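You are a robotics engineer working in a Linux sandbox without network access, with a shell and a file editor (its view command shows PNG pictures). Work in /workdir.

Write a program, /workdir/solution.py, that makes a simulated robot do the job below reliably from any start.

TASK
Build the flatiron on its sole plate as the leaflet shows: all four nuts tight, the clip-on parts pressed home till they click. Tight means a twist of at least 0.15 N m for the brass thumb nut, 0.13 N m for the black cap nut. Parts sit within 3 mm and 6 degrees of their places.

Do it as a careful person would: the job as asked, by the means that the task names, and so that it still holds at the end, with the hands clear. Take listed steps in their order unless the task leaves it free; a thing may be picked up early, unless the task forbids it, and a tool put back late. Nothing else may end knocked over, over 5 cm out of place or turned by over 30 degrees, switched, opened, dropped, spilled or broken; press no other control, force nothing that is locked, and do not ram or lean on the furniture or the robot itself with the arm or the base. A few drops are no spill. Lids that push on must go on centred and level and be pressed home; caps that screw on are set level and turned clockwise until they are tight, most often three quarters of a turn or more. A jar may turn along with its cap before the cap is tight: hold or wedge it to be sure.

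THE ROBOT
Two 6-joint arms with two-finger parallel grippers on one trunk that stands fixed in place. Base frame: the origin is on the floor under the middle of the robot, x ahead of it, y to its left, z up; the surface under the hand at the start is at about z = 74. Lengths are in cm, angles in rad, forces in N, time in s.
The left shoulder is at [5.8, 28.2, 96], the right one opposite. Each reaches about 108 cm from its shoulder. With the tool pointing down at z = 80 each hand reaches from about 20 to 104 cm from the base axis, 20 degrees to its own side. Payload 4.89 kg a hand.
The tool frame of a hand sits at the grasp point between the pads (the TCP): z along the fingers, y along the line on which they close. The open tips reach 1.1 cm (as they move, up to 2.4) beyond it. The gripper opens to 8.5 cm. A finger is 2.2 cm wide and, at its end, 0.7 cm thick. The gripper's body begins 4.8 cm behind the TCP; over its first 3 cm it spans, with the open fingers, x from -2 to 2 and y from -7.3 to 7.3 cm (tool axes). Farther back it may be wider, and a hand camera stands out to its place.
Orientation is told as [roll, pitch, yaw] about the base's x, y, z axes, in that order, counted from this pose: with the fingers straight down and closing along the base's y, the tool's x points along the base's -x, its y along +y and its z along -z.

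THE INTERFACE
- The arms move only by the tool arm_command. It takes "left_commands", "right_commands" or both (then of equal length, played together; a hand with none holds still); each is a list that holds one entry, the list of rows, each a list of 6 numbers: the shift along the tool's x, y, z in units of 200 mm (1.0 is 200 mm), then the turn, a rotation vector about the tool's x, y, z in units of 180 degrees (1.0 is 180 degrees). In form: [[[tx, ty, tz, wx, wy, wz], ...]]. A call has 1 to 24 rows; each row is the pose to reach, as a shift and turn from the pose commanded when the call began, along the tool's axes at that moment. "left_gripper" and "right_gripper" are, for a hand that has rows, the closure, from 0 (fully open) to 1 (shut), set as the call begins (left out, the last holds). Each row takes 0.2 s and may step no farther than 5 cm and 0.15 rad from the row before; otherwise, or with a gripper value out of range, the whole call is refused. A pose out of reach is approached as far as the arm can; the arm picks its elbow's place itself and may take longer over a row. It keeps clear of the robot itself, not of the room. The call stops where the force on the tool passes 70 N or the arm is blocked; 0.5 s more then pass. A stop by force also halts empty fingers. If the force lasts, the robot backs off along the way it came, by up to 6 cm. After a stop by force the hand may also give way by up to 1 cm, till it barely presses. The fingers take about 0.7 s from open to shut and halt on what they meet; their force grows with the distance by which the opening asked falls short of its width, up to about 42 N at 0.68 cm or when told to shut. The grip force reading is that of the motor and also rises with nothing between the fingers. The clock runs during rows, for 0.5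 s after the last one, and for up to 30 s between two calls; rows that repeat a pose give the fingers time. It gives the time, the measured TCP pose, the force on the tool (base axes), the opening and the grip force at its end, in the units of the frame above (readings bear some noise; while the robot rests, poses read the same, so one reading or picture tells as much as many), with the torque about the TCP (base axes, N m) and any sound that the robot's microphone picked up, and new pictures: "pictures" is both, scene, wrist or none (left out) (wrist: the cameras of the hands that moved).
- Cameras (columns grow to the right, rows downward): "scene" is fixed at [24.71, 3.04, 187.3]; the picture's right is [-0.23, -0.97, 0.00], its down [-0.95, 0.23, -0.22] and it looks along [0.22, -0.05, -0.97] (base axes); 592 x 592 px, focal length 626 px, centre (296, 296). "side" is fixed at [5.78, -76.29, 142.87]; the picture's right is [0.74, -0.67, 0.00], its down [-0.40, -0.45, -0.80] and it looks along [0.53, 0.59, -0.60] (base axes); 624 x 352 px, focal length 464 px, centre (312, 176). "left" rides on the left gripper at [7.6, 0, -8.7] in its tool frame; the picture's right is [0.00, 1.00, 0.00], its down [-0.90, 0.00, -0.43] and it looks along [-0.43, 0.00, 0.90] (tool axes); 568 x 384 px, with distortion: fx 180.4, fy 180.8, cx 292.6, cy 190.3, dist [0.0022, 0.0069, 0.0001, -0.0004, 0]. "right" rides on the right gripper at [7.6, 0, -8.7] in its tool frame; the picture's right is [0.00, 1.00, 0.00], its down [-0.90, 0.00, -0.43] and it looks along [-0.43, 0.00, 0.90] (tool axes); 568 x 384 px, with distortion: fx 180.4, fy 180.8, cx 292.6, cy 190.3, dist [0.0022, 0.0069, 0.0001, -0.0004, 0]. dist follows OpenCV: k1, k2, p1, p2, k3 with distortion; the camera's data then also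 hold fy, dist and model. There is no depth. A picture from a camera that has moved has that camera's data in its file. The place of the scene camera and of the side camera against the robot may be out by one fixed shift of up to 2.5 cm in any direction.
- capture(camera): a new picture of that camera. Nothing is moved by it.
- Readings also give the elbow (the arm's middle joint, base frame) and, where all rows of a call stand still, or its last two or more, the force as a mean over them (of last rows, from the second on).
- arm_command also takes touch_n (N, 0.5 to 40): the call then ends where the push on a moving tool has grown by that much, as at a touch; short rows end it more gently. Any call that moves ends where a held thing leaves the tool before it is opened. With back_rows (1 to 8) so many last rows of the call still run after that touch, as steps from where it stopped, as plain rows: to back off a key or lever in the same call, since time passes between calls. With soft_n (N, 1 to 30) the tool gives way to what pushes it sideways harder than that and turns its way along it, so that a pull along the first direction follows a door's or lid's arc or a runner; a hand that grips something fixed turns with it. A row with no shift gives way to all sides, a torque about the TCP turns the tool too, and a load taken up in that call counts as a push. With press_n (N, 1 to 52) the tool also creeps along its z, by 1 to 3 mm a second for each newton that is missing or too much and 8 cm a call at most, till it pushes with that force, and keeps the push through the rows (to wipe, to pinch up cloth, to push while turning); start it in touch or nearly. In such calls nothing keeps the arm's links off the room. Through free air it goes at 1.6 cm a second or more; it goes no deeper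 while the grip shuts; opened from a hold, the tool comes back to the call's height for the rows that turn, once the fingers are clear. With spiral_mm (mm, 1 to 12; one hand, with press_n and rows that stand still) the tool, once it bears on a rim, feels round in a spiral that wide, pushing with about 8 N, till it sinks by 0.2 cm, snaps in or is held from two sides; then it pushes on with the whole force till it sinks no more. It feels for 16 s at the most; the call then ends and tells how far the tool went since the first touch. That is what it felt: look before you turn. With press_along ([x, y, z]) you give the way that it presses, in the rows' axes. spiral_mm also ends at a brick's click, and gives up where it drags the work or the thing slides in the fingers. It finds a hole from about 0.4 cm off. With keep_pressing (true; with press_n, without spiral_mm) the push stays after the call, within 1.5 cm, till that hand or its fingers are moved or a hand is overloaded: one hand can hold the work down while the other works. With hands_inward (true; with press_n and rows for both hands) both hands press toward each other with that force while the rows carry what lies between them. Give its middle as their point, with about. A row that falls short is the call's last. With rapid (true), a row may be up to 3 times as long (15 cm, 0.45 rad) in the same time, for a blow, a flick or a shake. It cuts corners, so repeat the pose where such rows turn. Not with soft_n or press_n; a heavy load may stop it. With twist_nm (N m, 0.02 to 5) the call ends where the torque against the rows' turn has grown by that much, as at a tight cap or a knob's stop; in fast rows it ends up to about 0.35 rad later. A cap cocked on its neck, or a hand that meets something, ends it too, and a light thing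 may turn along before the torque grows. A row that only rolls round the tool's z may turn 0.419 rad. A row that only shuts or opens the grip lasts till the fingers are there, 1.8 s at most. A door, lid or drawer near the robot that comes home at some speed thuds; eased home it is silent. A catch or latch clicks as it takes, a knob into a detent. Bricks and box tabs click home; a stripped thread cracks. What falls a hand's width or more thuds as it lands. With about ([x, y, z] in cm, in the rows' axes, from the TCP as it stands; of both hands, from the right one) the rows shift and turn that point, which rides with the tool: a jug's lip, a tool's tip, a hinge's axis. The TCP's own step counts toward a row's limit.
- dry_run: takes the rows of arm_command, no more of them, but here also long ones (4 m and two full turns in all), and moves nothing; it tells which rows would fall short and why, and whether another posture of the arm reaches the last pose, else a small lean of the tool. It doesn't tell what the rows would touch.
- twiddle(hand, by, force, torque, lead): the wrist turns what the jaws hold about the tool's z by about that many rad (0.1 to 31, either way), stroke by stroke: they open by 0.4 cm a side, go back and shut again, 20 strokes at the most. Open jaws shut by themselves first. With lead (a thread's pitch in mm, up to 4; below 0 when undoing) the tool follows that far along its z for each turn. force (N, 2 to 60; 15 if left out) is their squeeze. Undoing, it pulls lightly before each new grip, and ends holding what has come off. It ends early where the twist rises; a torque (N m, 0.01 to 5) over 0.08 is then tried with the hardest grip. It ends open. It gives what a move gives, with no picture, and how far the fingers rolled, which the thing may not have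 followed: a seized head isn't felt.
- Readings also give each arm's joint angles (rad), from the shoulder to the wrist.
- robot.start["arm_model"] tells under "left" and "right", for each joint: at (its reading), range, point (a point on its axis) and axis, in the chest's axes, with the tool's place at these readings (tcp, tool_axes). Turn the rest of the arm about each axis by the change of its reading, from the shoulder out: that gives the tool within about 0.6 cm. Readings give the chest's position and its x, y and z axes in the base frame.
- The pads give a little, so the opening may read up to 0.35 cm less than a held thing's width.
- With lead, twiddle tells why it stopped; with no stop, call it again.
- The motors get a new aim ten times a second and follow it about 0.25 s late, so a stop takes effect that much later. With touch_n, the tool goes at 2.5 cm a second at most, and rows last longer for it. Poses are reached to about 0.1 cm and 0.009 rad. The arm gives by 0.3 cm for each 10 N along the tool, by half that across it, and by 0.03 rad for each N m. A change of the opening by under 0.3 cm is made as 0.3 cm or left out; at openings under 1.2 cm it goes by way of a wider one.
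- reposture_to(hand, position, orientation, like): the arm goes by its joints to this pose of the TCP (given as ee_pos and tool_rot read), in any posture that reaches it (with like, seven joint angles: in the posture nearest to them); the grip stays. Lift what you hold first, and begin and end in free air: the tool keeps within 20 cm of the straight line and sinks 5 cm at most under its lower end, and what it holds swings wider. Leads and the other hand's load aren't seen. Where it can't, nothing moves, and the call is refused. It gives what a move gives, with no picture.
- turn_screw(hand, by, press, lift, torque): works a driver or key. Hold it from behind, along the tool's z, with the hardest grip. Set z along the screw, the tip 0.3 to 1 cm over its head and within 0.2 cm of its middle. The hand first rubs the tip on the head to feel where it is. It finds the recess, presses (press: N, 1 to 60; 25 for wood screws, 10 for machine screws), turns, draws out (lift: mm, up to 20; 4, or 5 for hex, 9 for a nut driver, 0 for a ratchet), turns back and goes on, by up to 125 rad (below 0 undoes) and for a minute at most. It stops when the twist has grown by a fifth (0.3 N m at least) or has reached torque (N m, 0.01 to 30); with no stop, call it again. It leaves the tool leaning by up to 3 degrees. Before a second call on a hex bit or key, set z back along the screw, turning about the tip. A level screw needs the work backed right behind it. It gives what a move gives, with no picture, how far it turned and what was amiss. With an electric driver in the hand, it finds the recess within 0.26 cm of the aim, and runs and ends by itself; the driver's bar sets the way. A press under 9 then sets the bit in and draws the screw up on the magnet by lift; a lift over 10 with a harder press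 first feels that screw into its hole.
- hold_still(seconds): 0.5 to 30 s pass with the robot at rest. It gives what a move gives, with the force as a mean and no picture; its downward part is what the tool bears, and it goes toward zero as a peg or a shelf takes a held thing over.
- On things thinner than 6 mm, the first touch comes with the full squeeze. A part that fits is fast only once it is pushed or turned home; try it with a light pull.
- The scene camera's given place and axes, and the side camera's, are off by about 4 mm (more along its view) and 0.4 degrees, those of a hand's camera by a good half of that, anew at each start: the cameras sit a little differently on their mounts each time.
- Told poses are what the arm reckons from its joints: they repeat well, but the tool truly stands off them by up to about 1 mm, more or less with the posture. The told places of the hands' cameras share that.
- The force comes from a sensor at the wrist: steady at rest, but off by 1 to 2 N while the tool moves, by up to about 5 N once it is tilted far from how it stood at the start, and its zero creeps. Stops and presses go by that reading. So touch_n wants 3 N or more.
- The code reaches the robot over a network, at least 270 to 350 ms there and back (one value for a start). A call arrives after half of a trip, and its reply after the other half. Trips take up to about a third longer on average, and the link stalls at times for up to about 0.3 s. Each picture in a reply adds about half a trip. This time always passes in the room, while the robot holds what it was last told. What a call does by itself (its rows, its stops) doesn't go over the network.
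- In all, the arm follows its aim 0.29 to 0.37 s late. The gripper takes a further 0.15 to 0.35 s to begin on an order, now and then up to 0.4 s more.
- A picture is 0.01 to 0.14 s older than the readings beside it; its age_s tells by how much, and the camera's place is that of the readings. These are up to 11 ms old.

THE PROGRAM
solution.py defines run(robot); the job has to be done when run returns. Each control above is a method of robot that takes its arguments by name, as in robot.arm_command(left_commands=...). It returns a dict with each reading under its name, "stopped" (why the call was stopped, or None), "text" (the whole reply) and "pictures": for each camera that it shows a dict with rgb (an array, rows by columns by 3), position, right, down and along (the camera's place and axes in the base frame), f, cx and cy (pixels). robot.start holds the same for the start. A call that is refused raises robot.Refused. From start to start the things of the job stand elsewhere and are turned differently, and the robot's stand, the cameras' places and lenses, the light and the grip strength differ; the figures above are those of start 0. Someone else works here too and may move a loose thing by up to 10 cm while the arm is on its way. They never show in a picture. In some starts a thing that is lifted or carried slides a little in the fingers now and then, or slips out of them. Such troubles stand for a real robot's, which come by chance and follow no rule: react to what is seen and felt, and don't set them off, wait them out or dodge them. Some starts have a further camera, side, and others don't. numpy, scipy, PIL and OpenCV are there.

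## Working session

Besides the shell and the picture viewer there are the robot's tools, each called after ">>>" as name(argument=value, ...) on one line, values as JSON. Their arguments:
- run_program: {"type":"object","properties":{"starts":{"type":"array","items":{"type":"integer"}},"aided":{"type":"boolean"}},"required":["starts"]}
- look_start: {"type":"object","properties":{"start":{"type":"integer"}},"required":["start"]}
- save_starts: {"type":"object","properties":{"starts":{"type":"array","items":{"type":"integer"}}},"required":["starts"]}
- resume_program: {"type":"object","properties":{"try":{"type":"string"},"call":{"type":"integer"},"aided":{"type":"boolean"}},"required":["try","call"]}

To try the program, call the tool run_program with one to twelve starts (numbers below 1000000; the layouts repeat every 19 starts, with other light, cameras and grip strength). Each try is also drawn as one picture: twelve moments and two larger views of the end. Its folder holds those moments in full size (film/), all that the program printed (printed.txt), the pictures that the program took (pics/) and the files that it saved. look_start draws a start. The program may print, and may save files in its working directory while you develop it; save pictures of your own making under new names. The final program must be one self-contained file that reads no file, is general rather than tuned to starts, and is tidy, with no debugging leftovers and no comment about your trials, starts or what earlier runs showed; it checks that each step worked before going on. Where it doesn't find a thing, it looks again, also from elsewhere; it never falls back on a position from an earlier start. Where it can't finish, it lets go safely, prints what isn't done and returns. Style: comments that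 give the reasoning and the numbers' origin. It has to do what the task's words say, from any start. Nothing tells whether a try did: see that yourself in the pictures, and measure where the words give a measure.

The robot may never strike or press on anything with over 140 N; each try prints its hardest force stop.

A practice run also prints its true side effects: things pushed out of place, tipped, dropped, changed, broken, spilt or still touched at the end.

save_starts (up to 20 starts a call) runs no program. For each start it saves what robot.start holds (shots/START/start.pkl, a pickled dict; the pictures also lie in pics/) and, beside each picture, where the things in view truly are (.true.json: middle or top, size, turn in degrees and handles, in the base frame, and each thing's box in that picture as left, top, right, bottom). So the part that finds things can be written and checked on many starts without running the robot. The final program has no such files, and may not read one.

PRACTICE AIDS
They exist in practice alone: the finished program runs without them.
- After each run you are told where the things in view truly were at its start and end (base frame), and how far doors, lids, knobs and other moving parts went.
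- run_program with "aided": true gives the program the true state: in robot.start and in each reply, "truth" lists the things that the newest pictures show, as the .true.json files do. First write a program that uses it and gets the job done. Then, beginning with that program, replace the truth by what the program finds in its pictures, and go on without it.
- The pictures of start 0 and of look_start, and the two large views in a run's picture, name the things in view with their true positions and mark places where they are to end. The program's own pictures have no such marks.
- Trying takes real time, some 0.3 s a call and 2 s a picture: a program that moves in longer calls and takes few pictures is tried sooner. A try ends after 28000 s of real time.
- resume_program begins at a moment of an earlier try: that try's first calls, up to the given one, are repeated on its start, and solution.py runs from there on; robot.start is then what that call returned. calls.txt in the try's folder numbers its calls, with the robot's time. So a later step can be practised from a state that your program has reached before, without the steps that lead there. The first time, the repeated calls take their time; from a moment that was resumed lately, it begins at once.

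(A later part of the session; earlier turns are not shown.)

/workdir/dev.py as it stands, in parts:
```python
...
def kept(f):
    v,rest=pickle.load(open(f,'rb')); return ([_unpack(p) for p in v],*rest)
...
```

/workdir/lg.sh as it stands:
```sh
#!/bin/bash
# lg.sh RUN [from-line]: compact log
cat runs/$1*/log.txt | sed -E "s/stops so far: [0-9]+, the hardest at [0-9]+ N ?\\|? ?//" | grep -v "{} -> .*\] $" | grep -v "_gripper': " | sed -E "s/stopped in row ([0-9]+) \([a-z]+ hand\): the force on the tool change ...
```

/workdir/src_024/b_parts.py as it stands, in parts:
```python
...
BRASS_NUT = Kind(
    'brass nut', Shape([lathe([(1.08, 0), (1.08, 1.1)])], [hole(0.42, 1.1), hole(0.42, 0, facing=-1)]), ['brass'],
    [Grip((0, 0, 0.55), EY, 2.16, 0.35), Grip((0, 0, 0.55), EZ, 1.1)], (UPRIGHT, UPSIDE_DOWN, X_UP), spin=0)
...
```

View /workdir/runs/024_start140/film.png

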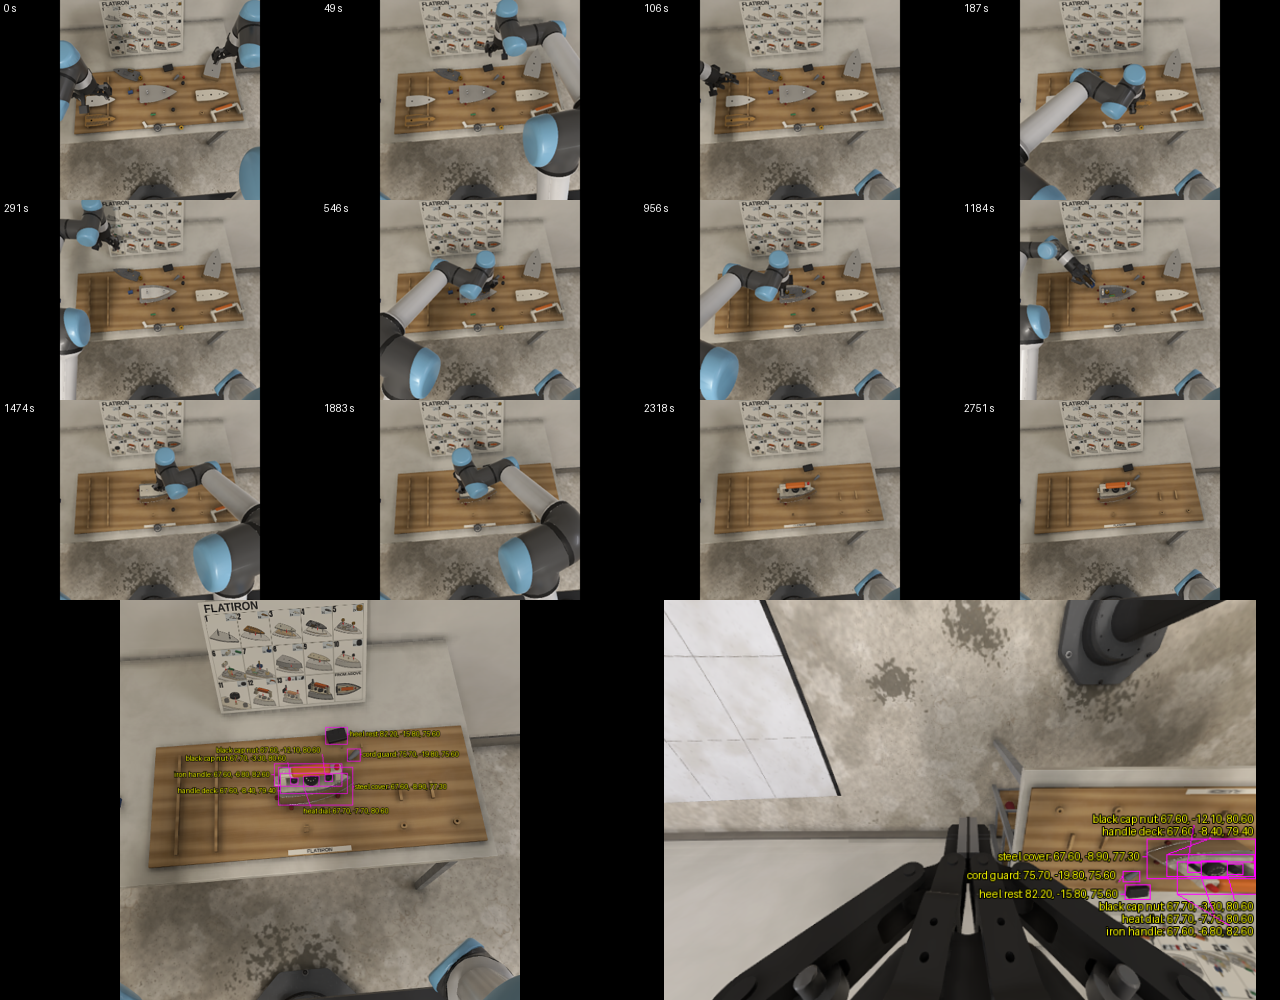

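```bash
cd /workdir; ./lg.sh 024_start145 | awk '/inspect pressure/{f=1} /inspect brass/{f=0} f' | grep -v "resync" | cut -c1-170 | head -24; for r in 141 143; do ./lg.sh 024_start$r | awk '/inspect deck/{f=1} /inspect cap/{f=0} f' | grep -v "resync" | cut -c1-190 | head -14; done; ./lg.sh 024_start141 | grep -B3 -A4 "dial is not" | cut -c1-330; ./lg.sh 024_start146 | grep -B4 -A4 "lamp has" | grep -v resync | cut -c1-200;  ./lg.sh 024_start147 | grep -B2 -A5 "heel rest is not" | grep -v resync | cut -c1-200; python - <<'EOF'
from dev import *
v,B,I,L,loose=kept(glob.glob('runs/024_start151/k0260_survey*')[0]); print([(t.kind.name,t.centre,round(t.score,2)) for t in loose if t.kind is BRASS_NUT])
v,B,I,L,loose=kept(glob.glob('runs/024_start151/k0324_survey*')[0]); print([(t.kind.name,t.centre,round(t.score,2)) for t in loose if t.kind is BRASS_NUT])
EOF
```

```text
[136 287s] inspect pressure plate 0.702 was 0.823 moved 0.064 [58.182 42.65  75.48 ] tilt 0.000
[136 287s] TROUBLE there is no way to take the pressure plate
[168 371s] survey 0.459 [50.945  1.526] [('pressure plate', 0.83), ('deck', 0.89), ('cover', 0.38), ('handle', 0.56), ('brass nut', 0.95), ('brass nut', 0.95), ('terminal
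[176 402s] inspect pressure plate 0.668 was 0.835 moved 0.075 [58.185 42.659 75.461] tilt 0.000
[176 402s] TROUBLE there is no way to take the pressure plate
[207 484s] survey 0.437 [50.952  1.513] [('pressure plate', 0.79), ('deck', 0.89), ('handle', 0.64), ('cover', 0.36), ('brass nut', 1.0), ('brass nut', 0.86), ('fuse', 0.
[214 515s] inspect pressure plate 0.690 was 0.788 moved 0.103 [58.18  42.663 75.444] tilt 0.000
[214 515s] plan left relocate 3.075 0.798 lean [0.0, 0.0]
[217 528s] hover pressure plate 0.746 [ 0.01  -0.047 -0.   ]
  [218 531s] {'touch_n': 5.0} -> [59.83, 42.32, 77.0] w=6.64 F=[0.0, -0.2, 0.8] M=[0.02, 0.01, 0.02] 
[221 536s] held pressure plate 0.656 0.769 shift [-0.061 -0.017  0.01 ] turn [-0.008  0.007  0.002]
  [223 544s] {'touch_n': 5.0} -> [43.74, 18.59, 77.04] w=6.0 F=[0.3, 0.3, 0.0] M=[0.06, 0.13, 0.02] 
[232 558s] inspect pressure plate 0.799 was 0.710 moved 0.090 [42.556 19.795 75.49 ] tilt 0.000
[232 558s] plan left fit 0.083 0.426 lean [0.0, 0.0]
[235 564s] hover pressure plate 0.803 [ 0.003 -0.055 -0.   ]
  [236 567s] {'touch_n': 5.0} -> [44.31, 18.05, 76.83] w=7.44 F=[-0.1, 0.3, 0.9] M=[-0.04, -0.02, 0.03] 
[239 572s] held pressure plate 0.575 0.775 shift [ 0.048 -0.014  0.01 ] turn [-0.017 -0.041 -0.005]
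[244 585s] parent sole plate 0.963 [52.489  2.215 75.593] [ 0.088 -0.148 -0.007] -1.567
[246 588s] held pressure plate 0.621 0.667 shift [ 0.105 -0.011 -0.025] turn [-0.006 -0.042 -0.001]
  [250 598s] {'touch_n': 5.0} -> [52.44, 4.89, 78.72] w=6.0 F=[0.2, -0.2, -1.2] M=[0.08, 0.05, 0.01] TOUCH row 24
[250 598s] lowered [ 0.015 -0.024  0.447]
  [251 602s] {'press_n': 11, } -> [52.46, 4.86, 78.32] w=6.0 F=[1.0, 0.2, 8.3] M=[0.24, 0.28, 0.01] 
[253 605s] held pressure plate 0.182 0.404 shift [-0.16  -0.007  0.173] turn [0.006 0.005 0.008]
[253 605s] pushed [-0.026  0.172 -0.107] [ 0.1 -0.1  0.7]
[475 1264s] inspect deck 1.048 was 0.983 moved 0.052 [ 58.793 -37.435  76.099] tilt 0.000
[475 1264s] plan right fit 0.303 0.203 lean [0.0, 0.0]
[478 1270s] hover deck 1.085 [-0.006 -0.004  0.   ]
  [479 1273s] {'touch_n': 5.0} -> [58.83, -35.75, 77.79] w=7.44 F=[-0.1, 0.7, -0.2] M=[-0.1, -0.04, 0.02] 
[482 1278s] held deck 0.944 1.042 shift [-0.033  0.01  -0.   ] turn [0.001 0.005 0.001]
  [485 1285s] {} -> [51.77, -3.9, 91.04] w=4.83 F=[-0.5, 0.6, -0.5] M=[-0.06, -0.07, 0.01] heard: thud | stopped in row 7 (right hand): the held thing left the tool; the commanded pose is no
[485 1285s] TROUBLE the deck slipped out of the fingers
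[516 1337s] survey 0.537 [60.965 -8.478] [('deck', 0.96), ('handle', 0.63), ('cap nut', 0.78), ('cap nut', 0.66), ('lamp', 0.72), ('heel rest', 0.69), ('cord guard', 0.59)]
[523 1362s] inspect deck 1.030 was 0.956 moved 0.065 [51.123 -5.424 76.373] tilt 2.108
[523 1362s] plan left fit 0.271 0.263 lean [0.04, 0.0]
[526 1368s] hover deck 1.056 [0.012 0.034 0.   ]
  [527 1372s] {'touch_n': 5.0} -> [51.18, -3.71, 78.08] w=7.47 F=[-0.6, 0.3, -0.2] M=[0.0, -0.07, 0.07] 
[530 1377s] held deck 0.906 1.035 shift [ 0.032 -0.001 -0.044] turn [ 0.01   0.004 -0.001]
[534 1384s] parent cover 0.669 [62.465 -7.863 75.574] [ 0.05  -0.235 -0.025] -1.580
[487 1435s] inspect deck 1.052 was 1.123 moved 0.057 [ 63.737 -37.359  76.127] tilt 0.000
[487 1435s] plan right fit 0.293 0.201 lean [0.0, 0.0]
[490 1441s] hover deck 1.081 [-0.004 -0.006 -0.   ]
  [491 1444s] {'touch_n': 5.0} -> [63.82, -35.62, 77.72] w=7.44 F=[0.4, 0.3, 2.3] M=[-0.06, 0.06, 0.03] 
  [493 1448s] {} -> [63.75, -35.62, 81.74] w=4.83 F=[-0.4, -0.2, 1.5] M=[0.02, -0.03, 0.0] stopped in row 7 (right hand): the held thing left the tool; the commanded pose is now the measured
[493 1448s] TROUBLE the deck slipped out of the fingers
[525 1501s] survey 0.571 [65.941 -8.477] [('deck', 1.02), ('handle', 0.62), ('cap nut', 0.7), ('cap nut', 0.67), ('dial', 1.22), ('lamp', 0.66), ('heel rest', 0.68), ('cord guard', 0.64)]
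[531 1519s] inspect deck 1.026 was 1.024 moved 0.034 [ 61.261 -36.963  76.138] tilt 0.000
[531 1519s] plan right fit 0.281 0.202 lean [0.0, 0.0]
[534 1525s] hover deck 1.070 [ 0.019 -0.018 -0.   ]
  [535 1528s] {'touch_n': 5.0} -> [61.41, -35.29, 77.7] w=7.44 F=[0.4, -0.4, 2.4] M=[0.04, 0.08, 0.01] 
[538 1533s] held deck 0.889 1.018 shift [0.032 0.015 0.076] turn [-0.002 -0.008 -0.001]
[542 1542s] parent cover 0.687 [67.462 -7.639 75.537] [ 0.07  -0.01  -0.062] -1.582
[544 1545s] held deck 0.936 0.990 shift [ 0.013 -0.001 -0.04 ] turn [ 0.002  0.005 -0.001]
  [648 1905s] twiddle {'by': 12.0, 'lead': 0.8, 'torque': 0.195} -> [62.53, -3.45, 82.87] w=2.79 F=[-1.8, 1.9, -1.3] M=[-0.24, -0.25, 0.09] fingers rolled: 1.78 | strokes: 3 | stopped: the twist at the wrist rose to the torque asked for
  [652 1923s] twiddle {'by': 12.0, 'lead': 0.8, 'torque': 0.195} -> [62.59, -3.48, 82.87] w=2.88 F=[-0.9, 1.6, -1.5] M=[-0.2, -0.13, 0.09] fingers rolled: 0.0 | strokes: 2 | stopped: the twist at the wrist rose to the torque asked for
[659 1934s] PLACED cap nut 0.721 0.761 [-0.     0.087 -0.   ] 0.000 other [ 0.005  0.09  -0.031]
[659 1934s] TROUBLE the dial is not to be seen
[664 1943s] resync [-0.13  0.06 -0.05] 0.007 moved 0.017
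[666 1947s] resync [-0.12  0.   -0.05] 0.002 moved 0.033
[677 1966s] resync [0.085 0.121 0.01 ] 0.002 moved 0.032
[681 1972s] resync [-0.058 -0.102  0.061] 0.008 moved 0.055
[682 2002s] inspect lamp 0.699 was 0.690 moved 0.073 [44.497  5.008 75.57 ] tilt 0.000
[682 2002s] plan left fit 0.036 0.039 lean [0.0, 0.0]
[685 2009s] hover lamp 0.095 [-0.021  0.186  0.   ]
[685 2009s] TROUBLE the lamp has moved
[717 2066s] survey 0.669 [60.99  -3.485] [('lamp', 0.68), ('heel rest', 0.8), ('cord guard', 0.73)]
[688 2064s] inspect heel rest 0.010 was 0.776 moved 2.220 [79.267  2.938 76.677] tilt 0.000
[688 2064s] TROUBLE the heel rest is not where it was
[('brass nut', array([ 77.531, -16.454,  75.426]), np.float64(0.97)), ('brass nut', array([ 77.559, -16.483,  75.361]), np.float64(0.97))]
[('brass nut', array([ 77.55 , -16.484,  75.416]), np.float64(0.97)), ('brass nut', array([ 62.416, -12.095,  77.546]), np.float64(0.74))]
```

```bash
cd /workdir; ls; wc -l src/*.py; cat src/head.txt; cat src/a_geo.py src/b_parts.py
```

```text
X18.pkl
__pycache__
build.py
calib2.py
calib3.py
calib_dims.py
cl.pkl
cl2.pkl
collector.py
data.py
dev.py
dims.py
dryR.pkl
dv.py
e1.py
e2.py
e3.py
e4.py
gt.pkl
head.txt
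lg.sh
mk.sh
mock.py
mot.py
ov.py
pics
runs
shots
show.py
soleT.pkl
solution.py
src
src_018
src_020
src_021
src_024
start0
stats.py
sub.py
sv.pkl
sv2.pkl
t1.py
t10.py
t11.py
t12.py
t13.py
t14.py
t15.py
t16.py
t17.py
t18.py
t19.py
t2.py
t20.py
t21.py
t22.py
t23.py
t24.py
t25.py
t26.py
t27.py
t28.py
t3.py
t30.py
t31.py
t32.py
t33.py
t34.py
t35.py
t36.py
t37.py
t38.py
t4.py
t40.py
t41.py
t42.py
t43.py
t44.py
t45.py
t46.py
t47.py
t48.py
t49.py
t5.py
t50.py
t51.py
t6.py
t7.py
t8.py
t9.py
up.py
v
why.py
   185 src/a_geo.py
   159 src/b_parts.py
   257 src/c_view.py
   368 src/d_find.py
   294 src/e_arm.py
   200 src/f_bench.py
   251 src/g_plan.py
   134 src/h_hands.py
   350 src/i_task.py
  2198 total
import contextlib
import copy
import functools
import itertools

import cv2
import numpy as np
from scipy.spatial import ConvexHull
from scipy.spatial.transform import Rotation

# ----------------------------------------------------------------------------
# Poses (4 x 4 matrices, cm and rad)
# ----------------------------------------------------------------------------

EX, EY, EZ = np.eye(3)
PI = np.pi
inv = np.linalg.inv
norm = np.linalg.norm


def unit(v):
    return v / np.maximum(norm(v, axis=-1, keepdims=True), 1e-9)


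def pose(at=(0, 0, 0), turn=(0, 0, 0)):
    """A pose from a place and a rotation vector or matrix."""
    T = np.eye(4)
    turn = np.asarray(turn, float)
    T[:3, :3] = turn if turn.ndim == 2 else cv2.Rodrigues(turn)[0]
    T[:3, 3] = at
    return T


def turned(x=0.0, y=0.0, z=0.0):
    return pose(turn=(x, y, z))


def rotvec(T):
    return Rotation.from_matrix(T[:3, :3]).as_rotvec()


def carry(T, points):
    return np.asarray(points, float) @ T[:3, :3].T + T[:3, 3]


def shifted(T, by):
    """T moved along the base axes."""
    return pose(by) @ T


def gap(A, B):
    """Distance and angle between two poses."""
    return norm(A[:3, 3] - B[:3, 3]), norm(rotvec(inv(A) @ B))


def between(A, B, s):
    T = A @ pose(turn=s * rotvec(inv(A) @ B))
    T[:3, 3] = (1 - s) * A[:3, 3] + s * B[:3, 3]
    return T


def heading(v):
    return np.arctan2(v[1], v[0])


def wrapped(angle):
    return (angle + PI) % (2 * PI) - PI


# ----------------------------------------------------------------------------
# Shapes: unions of convex pieces, with flat marks such as holes
# ----------------------------------------------------------------------------

def box(x, y, z, bevel=0.0):
    """Corners of a box given by three ranges; a bevel stands in for rounded edges."""
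    lo, hi = np.array([x, y, z], float).T
    signs = np.array(list(itertools.product((-1, 1), repeat=3)))
    half = (hi - lo) / 2
    if bevel:
        return np.vstack([(lo + hi) / 2 + signs * (half - bevel * (1 - e)) for e in np.eye(3)])
    return (lo + hi) / 2 + signs * half


def ring(radius, z, x=0.0, y=0.0, sides=24):
    a = (np.arange(sides) + 0.5) * 2 * PI / sides
    return np.c_[x + radius * np.cos(a), y + radius * np.sin(a), np.full(sides, z)]


def lathe(profile, x=0.0, y=0.0, sides=24):
    """Corners of a body of revolution from its (radius, height) pairs."""
    return np.vstack([ring(r, z, x, y, sides) for r, z in profile])


def iron_outline(rear, bend, tip, half, z, power=2.0, corner=0.5, nose=0.2):
    """The outline that all plates share: parallel from the heel to the bend, then curving to the nose."""
    u = np.linspace(0, 1, 11)
    x = np.r_[rear, rear + corner, bend + (tip - bend) * u]
    y = np.r_[half - corner, half, half - (half - nose) * u ** power]
    return np.c_[np.r_[x, x], np.r_[y, -y], np.full(2 * len(x), z)]


class Shape:
    """Holds the faces of convex pieces and sample points along their edges and marks.

    A mark is (loop of points, normal of the face that bears it, sign): the sign is -1 where the
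    inside is darker than the face and 1 where it is lighter.
    """

    def __init__(self, pieces, marks=(), creases=True):
        self.pieces, self.marks = pieces, marks
        self.corners = np.vstack(pieces)
        self.planes, volumes, edges, first = [], [], [], 0
        for points in pieces:
            hull = ConvexHull(points)
            faces = hull.equations
            volumes.append(hull.volume)
            self.planes.append(faces[np.unique(faces.round(5), axis=0, return_index=True)[1]])
            for i, (simplex, neighbours) in enumerate(zip(hull.simplices, hull.neighbors)):
                for k, j in enumerate(neighbours):
                    bend = faces[i, :3] @ faces[j, :3]
                    if j > i and bend < 0.99999:
                        a, b = np.delete(simplex, k) + first
                        n1, n2 = faces[i, :3], faces[j, :3]
                        edges.append((a, b, n1, n2, n1 + n2, creases and bend < 0.5, 0))
            first += len(points)
        for loop, normal, sign in marks:
            middle = loop.mean(0)
            for k in range(len(loop)):
                nxt = (k + 1) % len(loop)
                outward = (loop[k] + loop[nxt]) / 2 - middle
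                edges.append((first + k, first + nxt, normal, normal, outward, True, sign))
            first += len(loop)
        self.vertices = np.vstack(list(pieces) + [m[0] for m in marks])
        a, b, n1, n2, outward, sharp, sign = map(np.array, zip(*edges))
        length = norm(self.vertices[b] - self.vertices[a], axis=1)
        spacing = 0.1 + 0.06 * np.ptp(self.corners, axis=0).max() ** 0.6
        count = np.maximum(1, np.round(length / spacing)).astype(int)
        e = np.repeat(np.arange(len(a)), count)
        s = np.concatenate([(np.arange(n) + 0.5) / n for n in count])[:, None]
        self.ends = a[e], b[e], s  #DEV
        self.points = self.vertices[a[e]] * (1 - s) + self.vertices[b[e]] * s
        self.steps = (self.vertices[b[e]] - self.vertices[a[e]]) / count[e, None]
        self.n1, self.n2, self.outward = n1[e], n2[e], outward[e]
        self.sharp, self.sign = sharp[e], sign[e]
        self.middle = (self.corners.min(0) + self.corners.max(0)) / 2
        self.radius = norm(self.corners - self.middle, axis=1).max()
        self.centroid = np.average([p.mean(0) for p in pieces], axis=0, weights=volumes)

    def cloud(self):
        """Points on the edges and faces, about 0.3 cm apart."""
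        cloud = [self.corners, self.points]
        for points, faces in zip(self.pieces, self.planes):
            ticks = [np.linspace(a, b, int((b - a) / 0.3) + 2) for a, b in zip(points.min(0), points.max(0))]
            grid = np.stack(np.meshgrid(*ticks), -1).reshape(-1, 3)
            height = grid @ faces[:, :3].T + faces[:, 3]
            near = np.abs(height.max(1)) < 0.15
            cloud.append(grid[near] - faces[height[near].argmax(1), :3] * height[near].max(1, keepdims=True))
        cloud = np.vstack(cloud)
        return cloud[np.unique(np.round(cloud / 0.2), axis=0, return_index=True)[1]]

    def distance(self, points):
        """Distance from the surface, below 0 inside (a little short of the truth off the edges)."""
        return np.min([(points @ f[:, :3].T + f[:, 3]).max(1) for f in self.planes], axis=0)

    def hides(self, points, eye, margin=-0.02):
        """Whether the shape, grown by the margin, lies between each point and the eye."""
        hidden = np.zeros(len(points), bool)
        for f in self.planes:
            here = points @ f[:, :3].T + f[:, 3] - margin
            there = f[:, :3] @ eye + f[:, 3] - margin
            cross = here / np.where(np.abs(here - there) < 1e-9, 1e-9, here - there)
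            enter = np.where(here > 0, np.where(there > 0, 2, cross), 0).max(1)
            leave = np.where((here <= 0) & (there > 0), cross, 1).min(1)
            hidden |= enter < leave
        return hidden

    def seen_from(self, eye):
        """Indices of the samples that show from the eye, and which of them lie on the outline."""
        ray = eye - self.points
        f1, f2 = (ray * self.n1).sum(1) > 0, (ray * self.n2).sum(1) > 0
        i = np.flatnonzero((f1 != f2) | (f1 & self.sharp))
        if len(self.planes) > 1:
            i = i[~self.hides(self.points[i], eye)]
        return i, f1[i] != f2[i]

# ----------------------------------------------------------------------------
# The kit. Sizes in cm, measured in close pictures of the hand cameras. Each part has its origin
# in its bottom face, with x toward the iron's nose and z up once it is assembled.
# ----------------------------------------------------------------------------

TABLE_TOP = 74.0
BOARD_TOP = 74.89
SOLE_TOP = 75.6
STUD = 4.4  # the studs stand this far before and behind the spindle, which is the iron's origin


def hole(radius, z, x=0.0, y=0.0, facing=1, sign=-1):
    return ring(radius, z, x, y, 12), facing * EZ, sign


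def plate(rear, bend, tip, half, thickness):
    return np.vstack([iron_outline(rear, bend, tip, half, z) for z in (0, thickness)])


def stud_holes(radius, z):
    return [hole(radius, z, x) for x in (-STUD, STUD)]


# Ways to lie on a level surface.
UPRIGHT = np.eye(4)
UPSIDE_DOWN = turned(x=PI)
X_UP = turned(y=-PI / 2)
Y_UP = turned(x=PI / 2)
Y_DOWN = turned(x=-PI / 2)


class Grip:
    """Two opposite faces to pinch: the point midway, the axis across them and their distance.

    tips is the height of the finger tips on the part while it is fitted from above, chosen to clear
    what is round its seat; a grip without it serves only to turn the part over or set it aside.
    """

    def __init__(self, middle, across, width, tips=None):
        self.middle, self.across, self.width, self.tips = np.array(middle, float), across, width, tips


class Kind:
    """One kind of part.

    paints: the colour's name for each piece of the shape (the last one holds for the rest)
    rests:  the ways in which it may lie
    spin:   how often it looks the same in a turn about its z (0 for a round part)
    """

    def __init__(self, name, shape, paints, grips=(), rests=(UPRIGHT,), spin=1):
        self.name, self.shape, self.paints, self.grips, self.rests, self.spin = name, shape, paints, grips, rests, spin
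        self.large = shape.radius > 5
        self.two_faced = any(rest is UPSIDE_DOWN for rest in rests)
        self.twins = [turned(z=a) for a in np.linspace(0, 2 * PI, spin or 12, endpoint=False)]


# The steel sides of the sole mirror the board, so only its top face serves for fitting.
SOLE = Kind('sole plate', Shape([plate(-8.7, -4.0, 11.3, 5.0, -0.02)]), ['steel'])
# The plates are held where their sides are still parallel, just behind their centre of gravity.
HEATER = Kind(
    'heating element', Shape([plate(-7.6, -2.1, 7.6, 3, 0.4)], stud_holes(0.43, 0.4)), ['copper'],
    [Grip((x, 0, 0.2), EY, 6, tips) for tips in (-0.4, 0) for x in (-2.4, -4.5)])
INSULATOR = Kind('insulating plate', HEATER.shape, ['cream'], HEATER.grips)
PRESSURE_PLATE = Kind(
    'pressure plate',
    Shape([plate(-7.6, -2.1, 7.6, 3, 0.6), box((-3.57, -0.43), (-2.87, -1.43), (0.5, 1.2))], stud_holes(0.43, 0.6)),
    ['iron'], [Grip((x, 0, 0.3), EY, 6, tips) for x in (-2.4, -4.5) for tips in (0.03, 0.18)])
# The pockets on the pressure plate have walls of 0.6 cm, so the fingers stay above that.
BRASS_NUT = Kind(
    'brass nut', Shape([lathe([(1.08, 0), (1.08, 1.1)])], [hole(0.42, 1.1), hole(0.42, 0, facing=-1)]), ['brass'],
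    [Grip((0, 0, 0.55), EY, 2.16, 0.35), Grip((0, 0, 0.55), EZ, 1.1)], (UPRIGHT, UPSIDE_DOWN, X_UP), spin=0)
TERMINAL = Kind(
    'terminal block',
    Shape([box((-0.53, 0.53), (-1.69, 1.69), (0, 1.38))], [hole(0.3, 1.4, y=y) for y in (-1, 1)]), ['china'],
    [Grip((0, 0, 0.7), EY, 3.4, 0.72), Grip((0, 0, 0.7), EX, 1.1), Grip((0, 0, 0.7), EZ, 1.4)],
    (X_UP, UPRIGHT, UPSIDE_DOWN), spin=2)
# The fuse lies along its x, about its origin.
FUSE = Kind(
    'fuse', Shape([carry(X_UP, lathe([(0.36, -1.28), (0.44, -1.2), (0.44, 1.2), (0.36, 1.28)]))]), ['green'],
    [Grip((0, 0, 0), EY, 0.88, -0.2)], spin=2)
THERMOSTAT = Kind(
    'thermostat',
    Shape([box((-1.275, 1.275), (-0.86, 0.86), (0, 1.36)), lathe([(0.275, 1.3), (0.275, 3.8)], sides=12)]),
    ['blue', 'brass'], [Grip((0, 0, 0.68), EX, 2.55, 0.72), Grip((0, 0, 0.68), EY, 1.72)], (Y_UP, X_UP, UPRIGHT),
    spin=2)
# The cover fits between the open fingers only near its top and from its middle on. Farther ahead its sides
# form a wedge that a hard grip squeezes out.
COVER = Kind(
    'cover',
    Shape([np.vstack([iron_outline(-8.6, -3.54, 11.0, 4.82, 0), iron_outline(-8.4, -3.65, 10.18, 4.21, 3.5)])],
          stud_holes(0.28, 3.5) + [hole(0.43, 3.5)]), ['steel'], [Grip((0.6, 0, 2.9), EY, 8.2, 2.62)])
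DECK = Kind(
    'deck',
    Shape([plate(-8, -0.15, 9.4, 3, 0.7)],
          stud_holes(0.28, 0.7) + [hole(0.43, 0.7), hole(0.28, 0.7, -7), hole(0.28, 0.7, 6.8)]), ['cream'],
    [Grip((x, 0, 0.35), EY, 6, tips) for x in (-1.0, -3.0) for tips in (0.05, 0.2)])
CAP_NUT = Kind(
    'cap nut', Shape([lathe([(0.92, 0), (0.92, 1.15), (0.8, 1.42), (0.5, 1.58)])], [hole(0.26, 0, facing=-1)]),
    ['black'], [Grip((0, 0, 0.65), EY, 1.84, 0.3)], (UPRIGHT, UPSIDE_DOWN, X_UP), spin=0)
# Ten white dots grow clockwise from the dial's x axis; the leaflet has the smallest toward the nose.
DIAL = Kind(
    'dial',
    Shape([lathe([(1.96, 0), (1.96, 1.3)])],
          [hole(0.1 + k / 60, 1.37, 1.24 * np.cos(0.56 * k), -1.24 * np.sin(0.56 * k), sign=1) for k in range(10)]),
    ['dotted'], [Grip((0, 0, 0.65), turned(z=k * PI / 6)[:3, 1], 3.92, 0.3) for k in range(6)],
    (UPRIGHT, UPSIDE_DOWN, X_UP))
HANDLE = Kind(
    'handle',
    Shape([box((-4.68, 4.89), (-1.34, 1.34), (4.18, 5.98), 0.39),  # grip
           box((-7.68, 7.55), (-1.17, 1.17), (4.0, 5.45), 0.24),  # bar
           box((-7.7, -6.2), (-1.38, 1.38), (0, 4.55), 0.15),  # legs
           box((6.1, 7.5), (-0.97, 0.97), (0, 5), 0.15),
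           box((-9.3, -7.5), (-1.18, 1.18), (0, 0.75)),  # foot, and its tab for the heel rest
           box((-8.81, -8.33), (-0.65, 0.65), (0.5, 1.96))]
          + [lathe([(0.28, 5), (0.28, 6.18)], x, sides=12) for x in (-6.63, 6.52)]  # pegs above and below
          + [lathe([(0.29, -0.6), (0.29, 0.5)], x, sides=12) for x in (-7, 6.8)], creases=False),
    ['orange', 'cream'],
    [Grip((x, 0, 5.1), EY, 2.75, 4.1) for x in (-0.9, 1.4)] + [Grip((x, 0, 4.98), EZ, 1.97) for x in (-3.4, 3.6)],
    (Y_UP, Y_DOWN, UPRIGHT))
LAMP = Kind(
    'lamp', Shape([lathe([(0.66, 0), (0.66, 1.0), (0.55, 1.26), (0.25, 1.4)])], [hole(0.32, 0, facing=-1)]), ['red'],
    [Grip((0, 0, 0.6), EY, 1.32, 0.22)], (UPRIGHT, X_UP, UPSIDE_DOWN), spin=0)
HEEL_REST = Kind(
    'heel rest',
    Shape([np.vstack([box((-0.67, 0.67), (-2.68, 2.68), (0, 1)), box((-0.68, 0.68), (-2.67, 2.67), (1, 3.57), 0.16)])],
          [(np.array([[x, y, 0] for x, y in ((-0.3, -0.75), (0.3, -0.75), (0.3, 0.75), (-0.3, 0.75))]), -EZ, -1)]),
    ['black'], [Grip((0, 0, 1.8), EY, 5.4, 1.0), Grip((0, 0, 1.8), EX, 1.4), Grip((0, 0, 1.8), EZ, 3.6)],
    (X_UP, UPRIGHT, UPSIDE_DOWN), spin=2)
# The cord guard lies on its cone, which is 0.13 rad steep.
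CORD_GUARD = Kind(
    'cord guard', Shape([lathe([(0.8, 0), (0.8, 1.29), (0.5, 3.6)])], [hole(0.32, 0, facing=-1)]), ['slate'],
    [Grip((0, 0, 0.85), EY, 1.6, 0.25), Grip((0, 0, 1.8), EZ, 3.6)],
    (turned(y=-PI / 2 - 0.13), UPRIGHT, UPSIDE_DOWN), spin=0)

# The board, with its origin in the middle of its top face and its long side along y. On it are two
# rails for the plates, two for the deck, a cradle for the fuse, two sockets for the handle, two
# small pegs and the six posts that keep the sole plate in place.
BOARD = Kind('board', Shape([box((-17, 17), (-43, 43), (-0.02, 0))]), ['wood'])
POSTS = [lathe([(0.65, 0), (0.65, 0.7)], x, y, 12)
         for x, y in ((7.2, 6.45), (4.05, 10.1), (-0.95, 10.1), (-4.15, 6.45), (4.9, -6.1), (-1.8, -6.05))]
SOCKETS = [lathe([(0.9, 0), (0.9, 0.75)], -11.5, y, 12) for y in (-22.25, -36.1)]
FITTINGS = Shape(
    [box((-14.3, 13.5), (y - 0.45, y + 0.45), (0, 0.93)) for y in (26.05, 36.15)]
    + [box((-4.2, -0.2), (y - 0.45, y + 0.45), (0, 0.93)) for y in (-22.2, -33.2)]
    + [box((-11.2, -9.8), (2.3, 3.6), (0, 0.85)), box((12.25, 12.75), (-14.7, -13.4), (0, 1.2))]
    + [lathe([(0.25, 0), (0.25, 0.8)], 12.5, -8.55, 6)] + SOCKETS + POSTS)
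# The red posts look like the lamp, the sockets like brass nuts, and the white label like the terminal block.
DECOYS = {LAMP: Shape(POSTS), BRASS_NUT: Shape(SOCKETS), TERMINAL: Shape([box((-17, -15.5), (-8, 8), (0, 0.05))])}
# The table ends 4 cm short of the board; its edge and the floor beyond are left out of a first search.
BEYOND = Shape([box((-60, -20.6), (-70, 70), (-0.9, -0.85))])
SOLE_ON_BOARD = pose((1.45, 0.85, SOLE_TOP - BOARD_TOP), (0, 0, -PI / 2))
STUDS = Kind('studs', Shape([lathe([(0.23, 0), (0.23, 5.2)], x, sides=8) for x in (-STUD, STUD)]), ['steel'])
SPINDLE = Kind('spindle', Shape([lathe([(0.275, 0), (0.275, 0.95)], sides=12)]), ['brass'])  # as far as it shows

# The leaflet is an A3 sheet that leans back by 27 degrees; its origin is in the middle of its foot.
LEAFLET = Kind('leaflet', Shape(
    [np.array([(x, y, z) for x, z in ((0, 0), (13.5, 26.5), (15, 0)) for y in (-21.5, 21.5)])]), ['china'])cat: src/head.txt: No such file or directory
```

```bash
cd /workdir; cat src/e_arm.py
```

```text
# ----------------------------------------------------------------------------
# The arms
# ----------------------------------------------------------------------------

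class Trouble(Exception):
    """Something did not go as planned; the step may be tried again."""


DOWN = np.diag([-1.0, 1, -1, 1])  # the tool with its fingers straight down, closing along y
WIDEST = 8.5


def tip(width):
    """How far the finger tips reach beyond the TCP. They swing on links of 5.67 cm (fitted to touches)."""
    return np.sqrt(5.67 ** 2 - (width / 2 - 0.55) ** 2) - 3.23


@functools.cache
def fingers(width):
    """Pad, finger and linkage of both sides at an opening, in the tool's frame."""
    h, end = width / 2, tip(width)
    link = ((h, end - 3.9), (h + 1.35, end - 3.9), (h + 3.5, end - 4.4), (h / 4 + 6.8, -7), (h / 4 + 6.8, -9.5),
            (0.4, -9.5), (0.4, -4.8))
    side = [box((-1.1, 1.1), (h, h + 0.7), (end - 0.8, end)),
            box((-1.1, 1.1), (h, h + 1.35), (end - 3.9, end - 0.75)),
            np.array([(x, y, z) for y, z in link for x in (-2.1, 2.1)])]
    return Shape(side + [points * (1, -1, 1) for points in side])


# Palm, body, camera, the bracket opposite it and the wrist, each with about half a centimetre to spare.
HAND = Shape([box((-2.3, 2.3), (-4.2, 4.2), (-10, -4.6)), lathe([(4.3, -9.5), (4.3, -18)], sides=12),
              box((3, 10.4), (-3, 3), (-13, -7.8)), box((-6.1, -3), (-2.4, 2.4), (-13.4, -7.9)),
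              lathe([(5, -17), (8, -25), (8, -36)], sides=12)])


@functools.cache
def gripper_cloud(width):
    if width != round(width, 1):
        return gripper_cloud(round(width, 1))
    cloud = fingers(width).cloud
    return np.vstack([cloud[cloud[:, 2] > -4], cloud[::5], HAND.corners, HAND.cloud[::12]])


def levelled_hand(T):
    """The turn of the tool with its fingers straight down that is nearest to T."""
    return turned(z=heading(T[:, 1]) - PI / 2) @ DOWN


def camera_pose(picture):
    axes = np.c_[picture['right'], picture['down'], picture['along']]
    return pose(picture['position'], Rotation.from_matrix(axes).as_matrix())


class Chain:
    """The kinematics of one arm, to choose among poses before moving."""

    REAL = [0, 1, 3, 4, 5, 6]  # the third of the seven joints that are told does not move

    def __init__(self, model, chest):
        self.home = np.array(model['at'])[self.REAL]
        self.lowest, self.highest = np.array(model['range'])[self.REAL].T
        # Folded any farther at the elbow or the wrist, the arm would meet itself (found with dry_run).
        self.highest[2:4] = np.minimum(self.highest[2:4], (2.76, 4.65))
        self.points = np.array(model['point'])[self.REAL] + chest
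        self.axes = unit(np.array(model['axis'])[self.REAL])
        turn = Rotation.from_matrix(np.transpose(model['tool_axes'])).as_matrix()
        self.tool = pose(np.add(model['tcp'], chest), turn)
        self.blocked = []  # poses of which the arm has fallen short

    def forward(self, joints):
        """The tool's pose, and each joint's axis and a point on it."""
        R, t, axes, points = np.eye(3), np.zeros(3), [], []
        for angle, axis, point in zip(joints - self.home, self.axes, self.points):
            axes.append(R @ axis)
            points.append(R @ point + t)
            R = R @ cv2.Rodrigues(angle * axis)[0]
            t = points[-1] - R @ point
        return pose(t, R) @ self.tool, np.array(axes), np.array(points)

    def cramped(self, T, wrist):
        """Whether the hand or its two wrist joints come too near the robot. The distances are from dry_run."""
        points = np.array([T[:3, 3], carry(T, (0, 0, -24.2)), wrist])
        parked_shoulder = (17, -34 * np.sign(self.points[0, 1]))
        return ((norm(points[:, :2] - parked_shoulder, axis=1) < 19).any()
                or (norm(points[:, :2] - self.points[0, :2], axis=1) < (24.5, 16, 16)).any()
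                or (points[:, 0] + 0.6 * np.maximum(points[:, 2] - 96, 0) < 22.5).any()
                or any((np.array(gap(T, other)) < (4, 0.5)).all() for other in self.blocked))

    def solve(self, goal, spare=0.15):
        """Joint angles for a pose, in the posture that the arm starts in, or None if that is near a limit."""
        joints = self.home.copy()
        for _ in range(30):
            T, axes, points = self.forward(joints)
            miss = np.r_[goal[:3, 3] - T[:3, 3], 30 * np.cross(T[:3, 2], goal[:3, 2])]
            if norm(miss) < 0.02:
                break
            swing = axes - np.outer(axes @ T[:3, 2], T[:3, 2])
            J = np.c_[np.cross(axes, T[:3, 3] - points), 30 * swing].T[:, :5]
            step = np.linalg.solve(J.T @ J + np.eye(5), J.T @ miss)
            joints[:5] += step / max(1, np.abs(step).max() / 0.4)
        else:
            return None
        joints[5] = wrapped(joints[5] + np.sign(axes[5] @ T[:3, 2]) * heading(T[:3, :3].T @ goal[:3, 0]))
        within = (joints > self.lowest + spare) & (joints < self.highest - spare)
        # With the elbow or the wrist nearly straight, small moves of the tool need large ones of the joints.
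        bent = joints[2] > 0.35 and np.sin(joints[4]) > 0.4
        return joints if within.all() and bent and not self.cramped(goal, points[4]) else None


class Arm:
    def __init__(self, robot, side):
        self.robot, self.side = robot, side
        self.sign = 1 if side == 'left' else -1
        self.chain = Chain(robot.start['arm_model'][side], robot.start['chest position'])
        self.read(robot.start)
        self.aim = self.tool
        self.mount = inv(self.tool) @ camera_pose(robot.start['pictures'][side])
        self.calibrated = False
        self.held = None  # a Thing whose pose is given in the tool's frame
        self.held_width = 0.0
        self.clicks = 0  # clips heard to snap in, less those heard to pop out
        self.misses = []  # the tool's poses at which taking a part went wrong
        self.parking = pose((40, 66 * self.sign, 106)) @ DOWN  # beyond the end of the board

    def read(self, reply):
        self.reply = reply
        turn = Rotation.from_euler('xyz', reply[f'{self.side}_tool_rot']).as_matrix()
        self.tool = pose(reply[f'{self.side}_ee_pos'], turn) @ DOWN
        self.width = reply[f'{self.side}_gripper_width']
        self.force = np.array(reply[f'{self.side}_wrist_force'])

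    def call(self, control, **arguments):
        try:
            self.read(getattr(self.robot, control)(**arguments))
        except self.robot.Refused as refusal:
            raise Trouble(f'{control} was refused: {refusal}') from refusal
        self.aim = self.tool
        heard = self.reply.get('heard') or ''
        self.clicks += heard.count('snap') + heard.count('click') - heard.count('pop')
        if self.held and self.width < self.held_width - 0.7:
            name, self.held = self.held.kind.name, None
            raise Trouble(f'the {name} slipped out of the fingers')

    def rows(self, poses):
        return {f'{self.side}_commands': [[[*(D[:3, 3] / 20), *(rotvec(D) / PI)] for D in inv(self.aim) @ poses]]}

    def send(self, poses, **options):
        """One call. The aim is carried on, as the reading lags it by the drives' play, unless the call cut it short."""
        self.call('arm_command', **self.rows(poses), **options)
        if not self.reply['stopped'] and 'press_n' not in options:
            self.aim = poses[-1]

    def follow(self, poses, **options):
        """Goes through poses in free air."""
        while poses:
            # A call takes 24 rows, and its rotation vectors must stay well below half a turn.
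            count = next((k + 1 for k, T in enumerate(poses[:24]) if gap(self.aim, T)[1] > 1.7), 24)
            self.send(poses[:count], **options)
            poses = poses[count:]
            if self.reply['stopped']:
                raise Trouble(f'the {self.side} arm was stopped: {self.reply["stopped"]}')
        if gap(self.tool, self.aim)[0] > 1.5:
            self.chain.blocked.append(self.aim)
            self.aim = self.tool
            raise Trouble(f'the {self.side} arm fell short')

    @staticmethod
    def line(A, B, step=4.0):
        distance, angle = gap(A, B)
        count = int(max(distance / step, angle / 0.12)) + 1
        return [between(A, B, (k + 1) / count) for k in range(count)]

    def move(self, goal, step=4.0):
        self.follow(self.line(self.aim, goal, step) + [goal])

    def settle(self, goal):
        """Goes to a pose nearby and makes up for the half millimetre of play in the drives."""
        self.move(goal, 1.0)
        for _ in range(2):
            if gap(self.tool, goal)[0] > 0.025:
                self.send([shifted(self.aim, goal[:3, 3] - self.tool[:3, 3])])

    def touch(self, goal, step=0.4, force=5.0):
        """Goes slowly toward a pose; tells whether it met something on the way."""
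        self.send(self.line(self.aim, goal, max(step, gap(self.aim, goal)[0] / 23)), touch_n=force)
        return bool(self.reply['stopped'])

    def press(self, force, **options):
        """Pushes straight down, whichever way the hand leans, and eases off again.

        Stretched out over the board, the arm gives by 0.04 cm for each newton upward and by half that
        sideways, so its aim ends that far from the tool. In a hard push the sideways force comes from the
        arm's bending and ends with it; making up for it would lever the part.
        """
        self.send([self.aim] * 15, press_n=force, press_along=list(-self.aim[2, :3]), **options)
        if not self.reply['stopped']:
            sideways = 0.02 if force < 20 else 0
            self.aim = shifted(self.tool, -self.force * (sideways, sideways, 0.042))
            self.send([self.tool] * 2)

    def open(self, width):
        self.send([self.aim], **{f'{self.side}_gripper': float(np.clip(1 - width / WIDEST, 0, 1))})

    def close_on(self, width):
        """Shuts the fingers with their full force; tells whether they met something of that width."""
        self.open(max(width - 1.2, 0))
        self.held_width = self.width
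        return abs(self.width - width) < 0.45

    def lift(self, height):
        """Straight up, gently at first."""
        self.follow([shifted(self.aim, z * EZ) for z in (0.2, 0.5, *range(1, height + 1), height)])

    def let_go(self, opening):
        self.held = None
        self.open(opening)
        self.lift(5)
        self.rest()

    def rest(self, **options):
        """Waits till the hand stands still. If it is farther from its aim than by play, contact has shifted that."""
        for _ in range(3):
            before = self.tool
            self.send([self.aim], **options)
            if (np.array(gap(self.tool, self.aim)) < (0.13, 0.012)).all():
                return
            log('resync', (self.tool - self.aim)[:3, 3], gap(self.tool, self.aim)[1], 'moved', gap(before, self.tool)[0])  #DEV
            if gap(before, self.tool)[0] < 0.06:
                break
        self.aim = self.tool

    @property
    def parked(self):
        return gap(self.aim, self.parking)[0] < 1

    @property
    def cloud(self):
        """Points on the hand and on what it holds."""
        return np.vstack([gripper_cloud(self.width)] + ([self.held.cloud] if self.held else []))

    def route(self, goal, ground):
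        """Poses high enough to pass over everything, from above the hand to above the goal.

        The hand turns as the joints would, so that no limit is crossed. It goes in a straight line unless
        that leads out of reach; then it swings round on the joints' arc.
        """
        start, end = self.chain.solve(self.aim, -0.1), self.chain.solve(goal, 0.03)
        if end is None:
            raise Trouble(f'a pose is out of the {self.side} arm\'s reach')
        if start is None:
            start = np.array(self.reply[f'{self.side}_joint angles'])[Chain.REAL]
        count = int(gap(self.aim, goal)[0] / 4 + np.abs(end - start).sum() / 0.06) + 2
        arc = [self.chain.forward(joints)[0] for joints in np.linspace(start, end, count)]
        arc[0], arc[-1] = self.aim, goal
        line = [pose(at, T[:3, :3]) for at, T in zip(np.linspace(self.aim[:3, 3], goal[:3, 3], count), arc)]
        cloud, options = self.cloud[::4], []
        for path in (line, arc):
            top = max(T[2, 3] + ground.headroom(carry(T, cloud)) for T in path)
            heights = np.linspace(max(top, self.aim[2, 3]), max(top, goal[2, 3]), count)
            path = [shifted(T, (z - T[2, 3]) * EZ) for T, z in zip(path, heights)]
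            options.append((np.mean([self.chain.solve(T, 0) is None for T in path[::3]]), path))
            if not options[-1][0]:
                break
        return min(options, key=lambda option: option[0])[1]

    def travel(self, goal, ground):
        """Straight up as far as needed, across, and straight down to the goal."""
        path = self.route(goal, ground)
        # Rows may be 5 cm and 0.15 rad long, three times that when rapid, which is for an empty hand.
        limits = np.array((4.8, 0.125) if self.held else (10, 0.36))
        across = path[:1]
        for T, following in zip(path[1:], path[2:]):
            if (gap(across[-1], following) > limits).any():
                across.append(T)
        # The arm follows late and would cut the corners, so it dwells on them.
        up = self.line(self.aim, path[0]) + [path[0]] if path[0][2, 3] > self.aim[2, 3] + 0.1 else []
        down = [path[-1]] + self.line(path[-1], goal) if path[-1][2, 3] > goal[2, 3] + 0.1 else []
        self.follow(up + across[1:] + [path[-1]] + down + [goal], rapid=not self.held)

    def look(self, past_load=True):
        """A picture from the hand, once it has come to rest."""
        self.rest(pictures='wrist')
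        screens = [(fingers(round(self.width, 1)), self.tool)]
        if self.held and past_load:
            screens.append((self.held.kind.shape, self.tool @ self.held.T))
        view = View(self.reply['pictures'][self.side], self.tool @ self.mount, screens)
        view.tool = self.tool
        return view

    def facing(self, point, turn, distance, aside=0.0, ahead=0.0):
        """The tool's pose from which a point shows that far off, in the middle of what the fingers leave free."""
        return pose(point) @ turn @ pose(-self.mount[:3, 3] - distance * np.array([-0.12 - ahead, aside, 1]))
```

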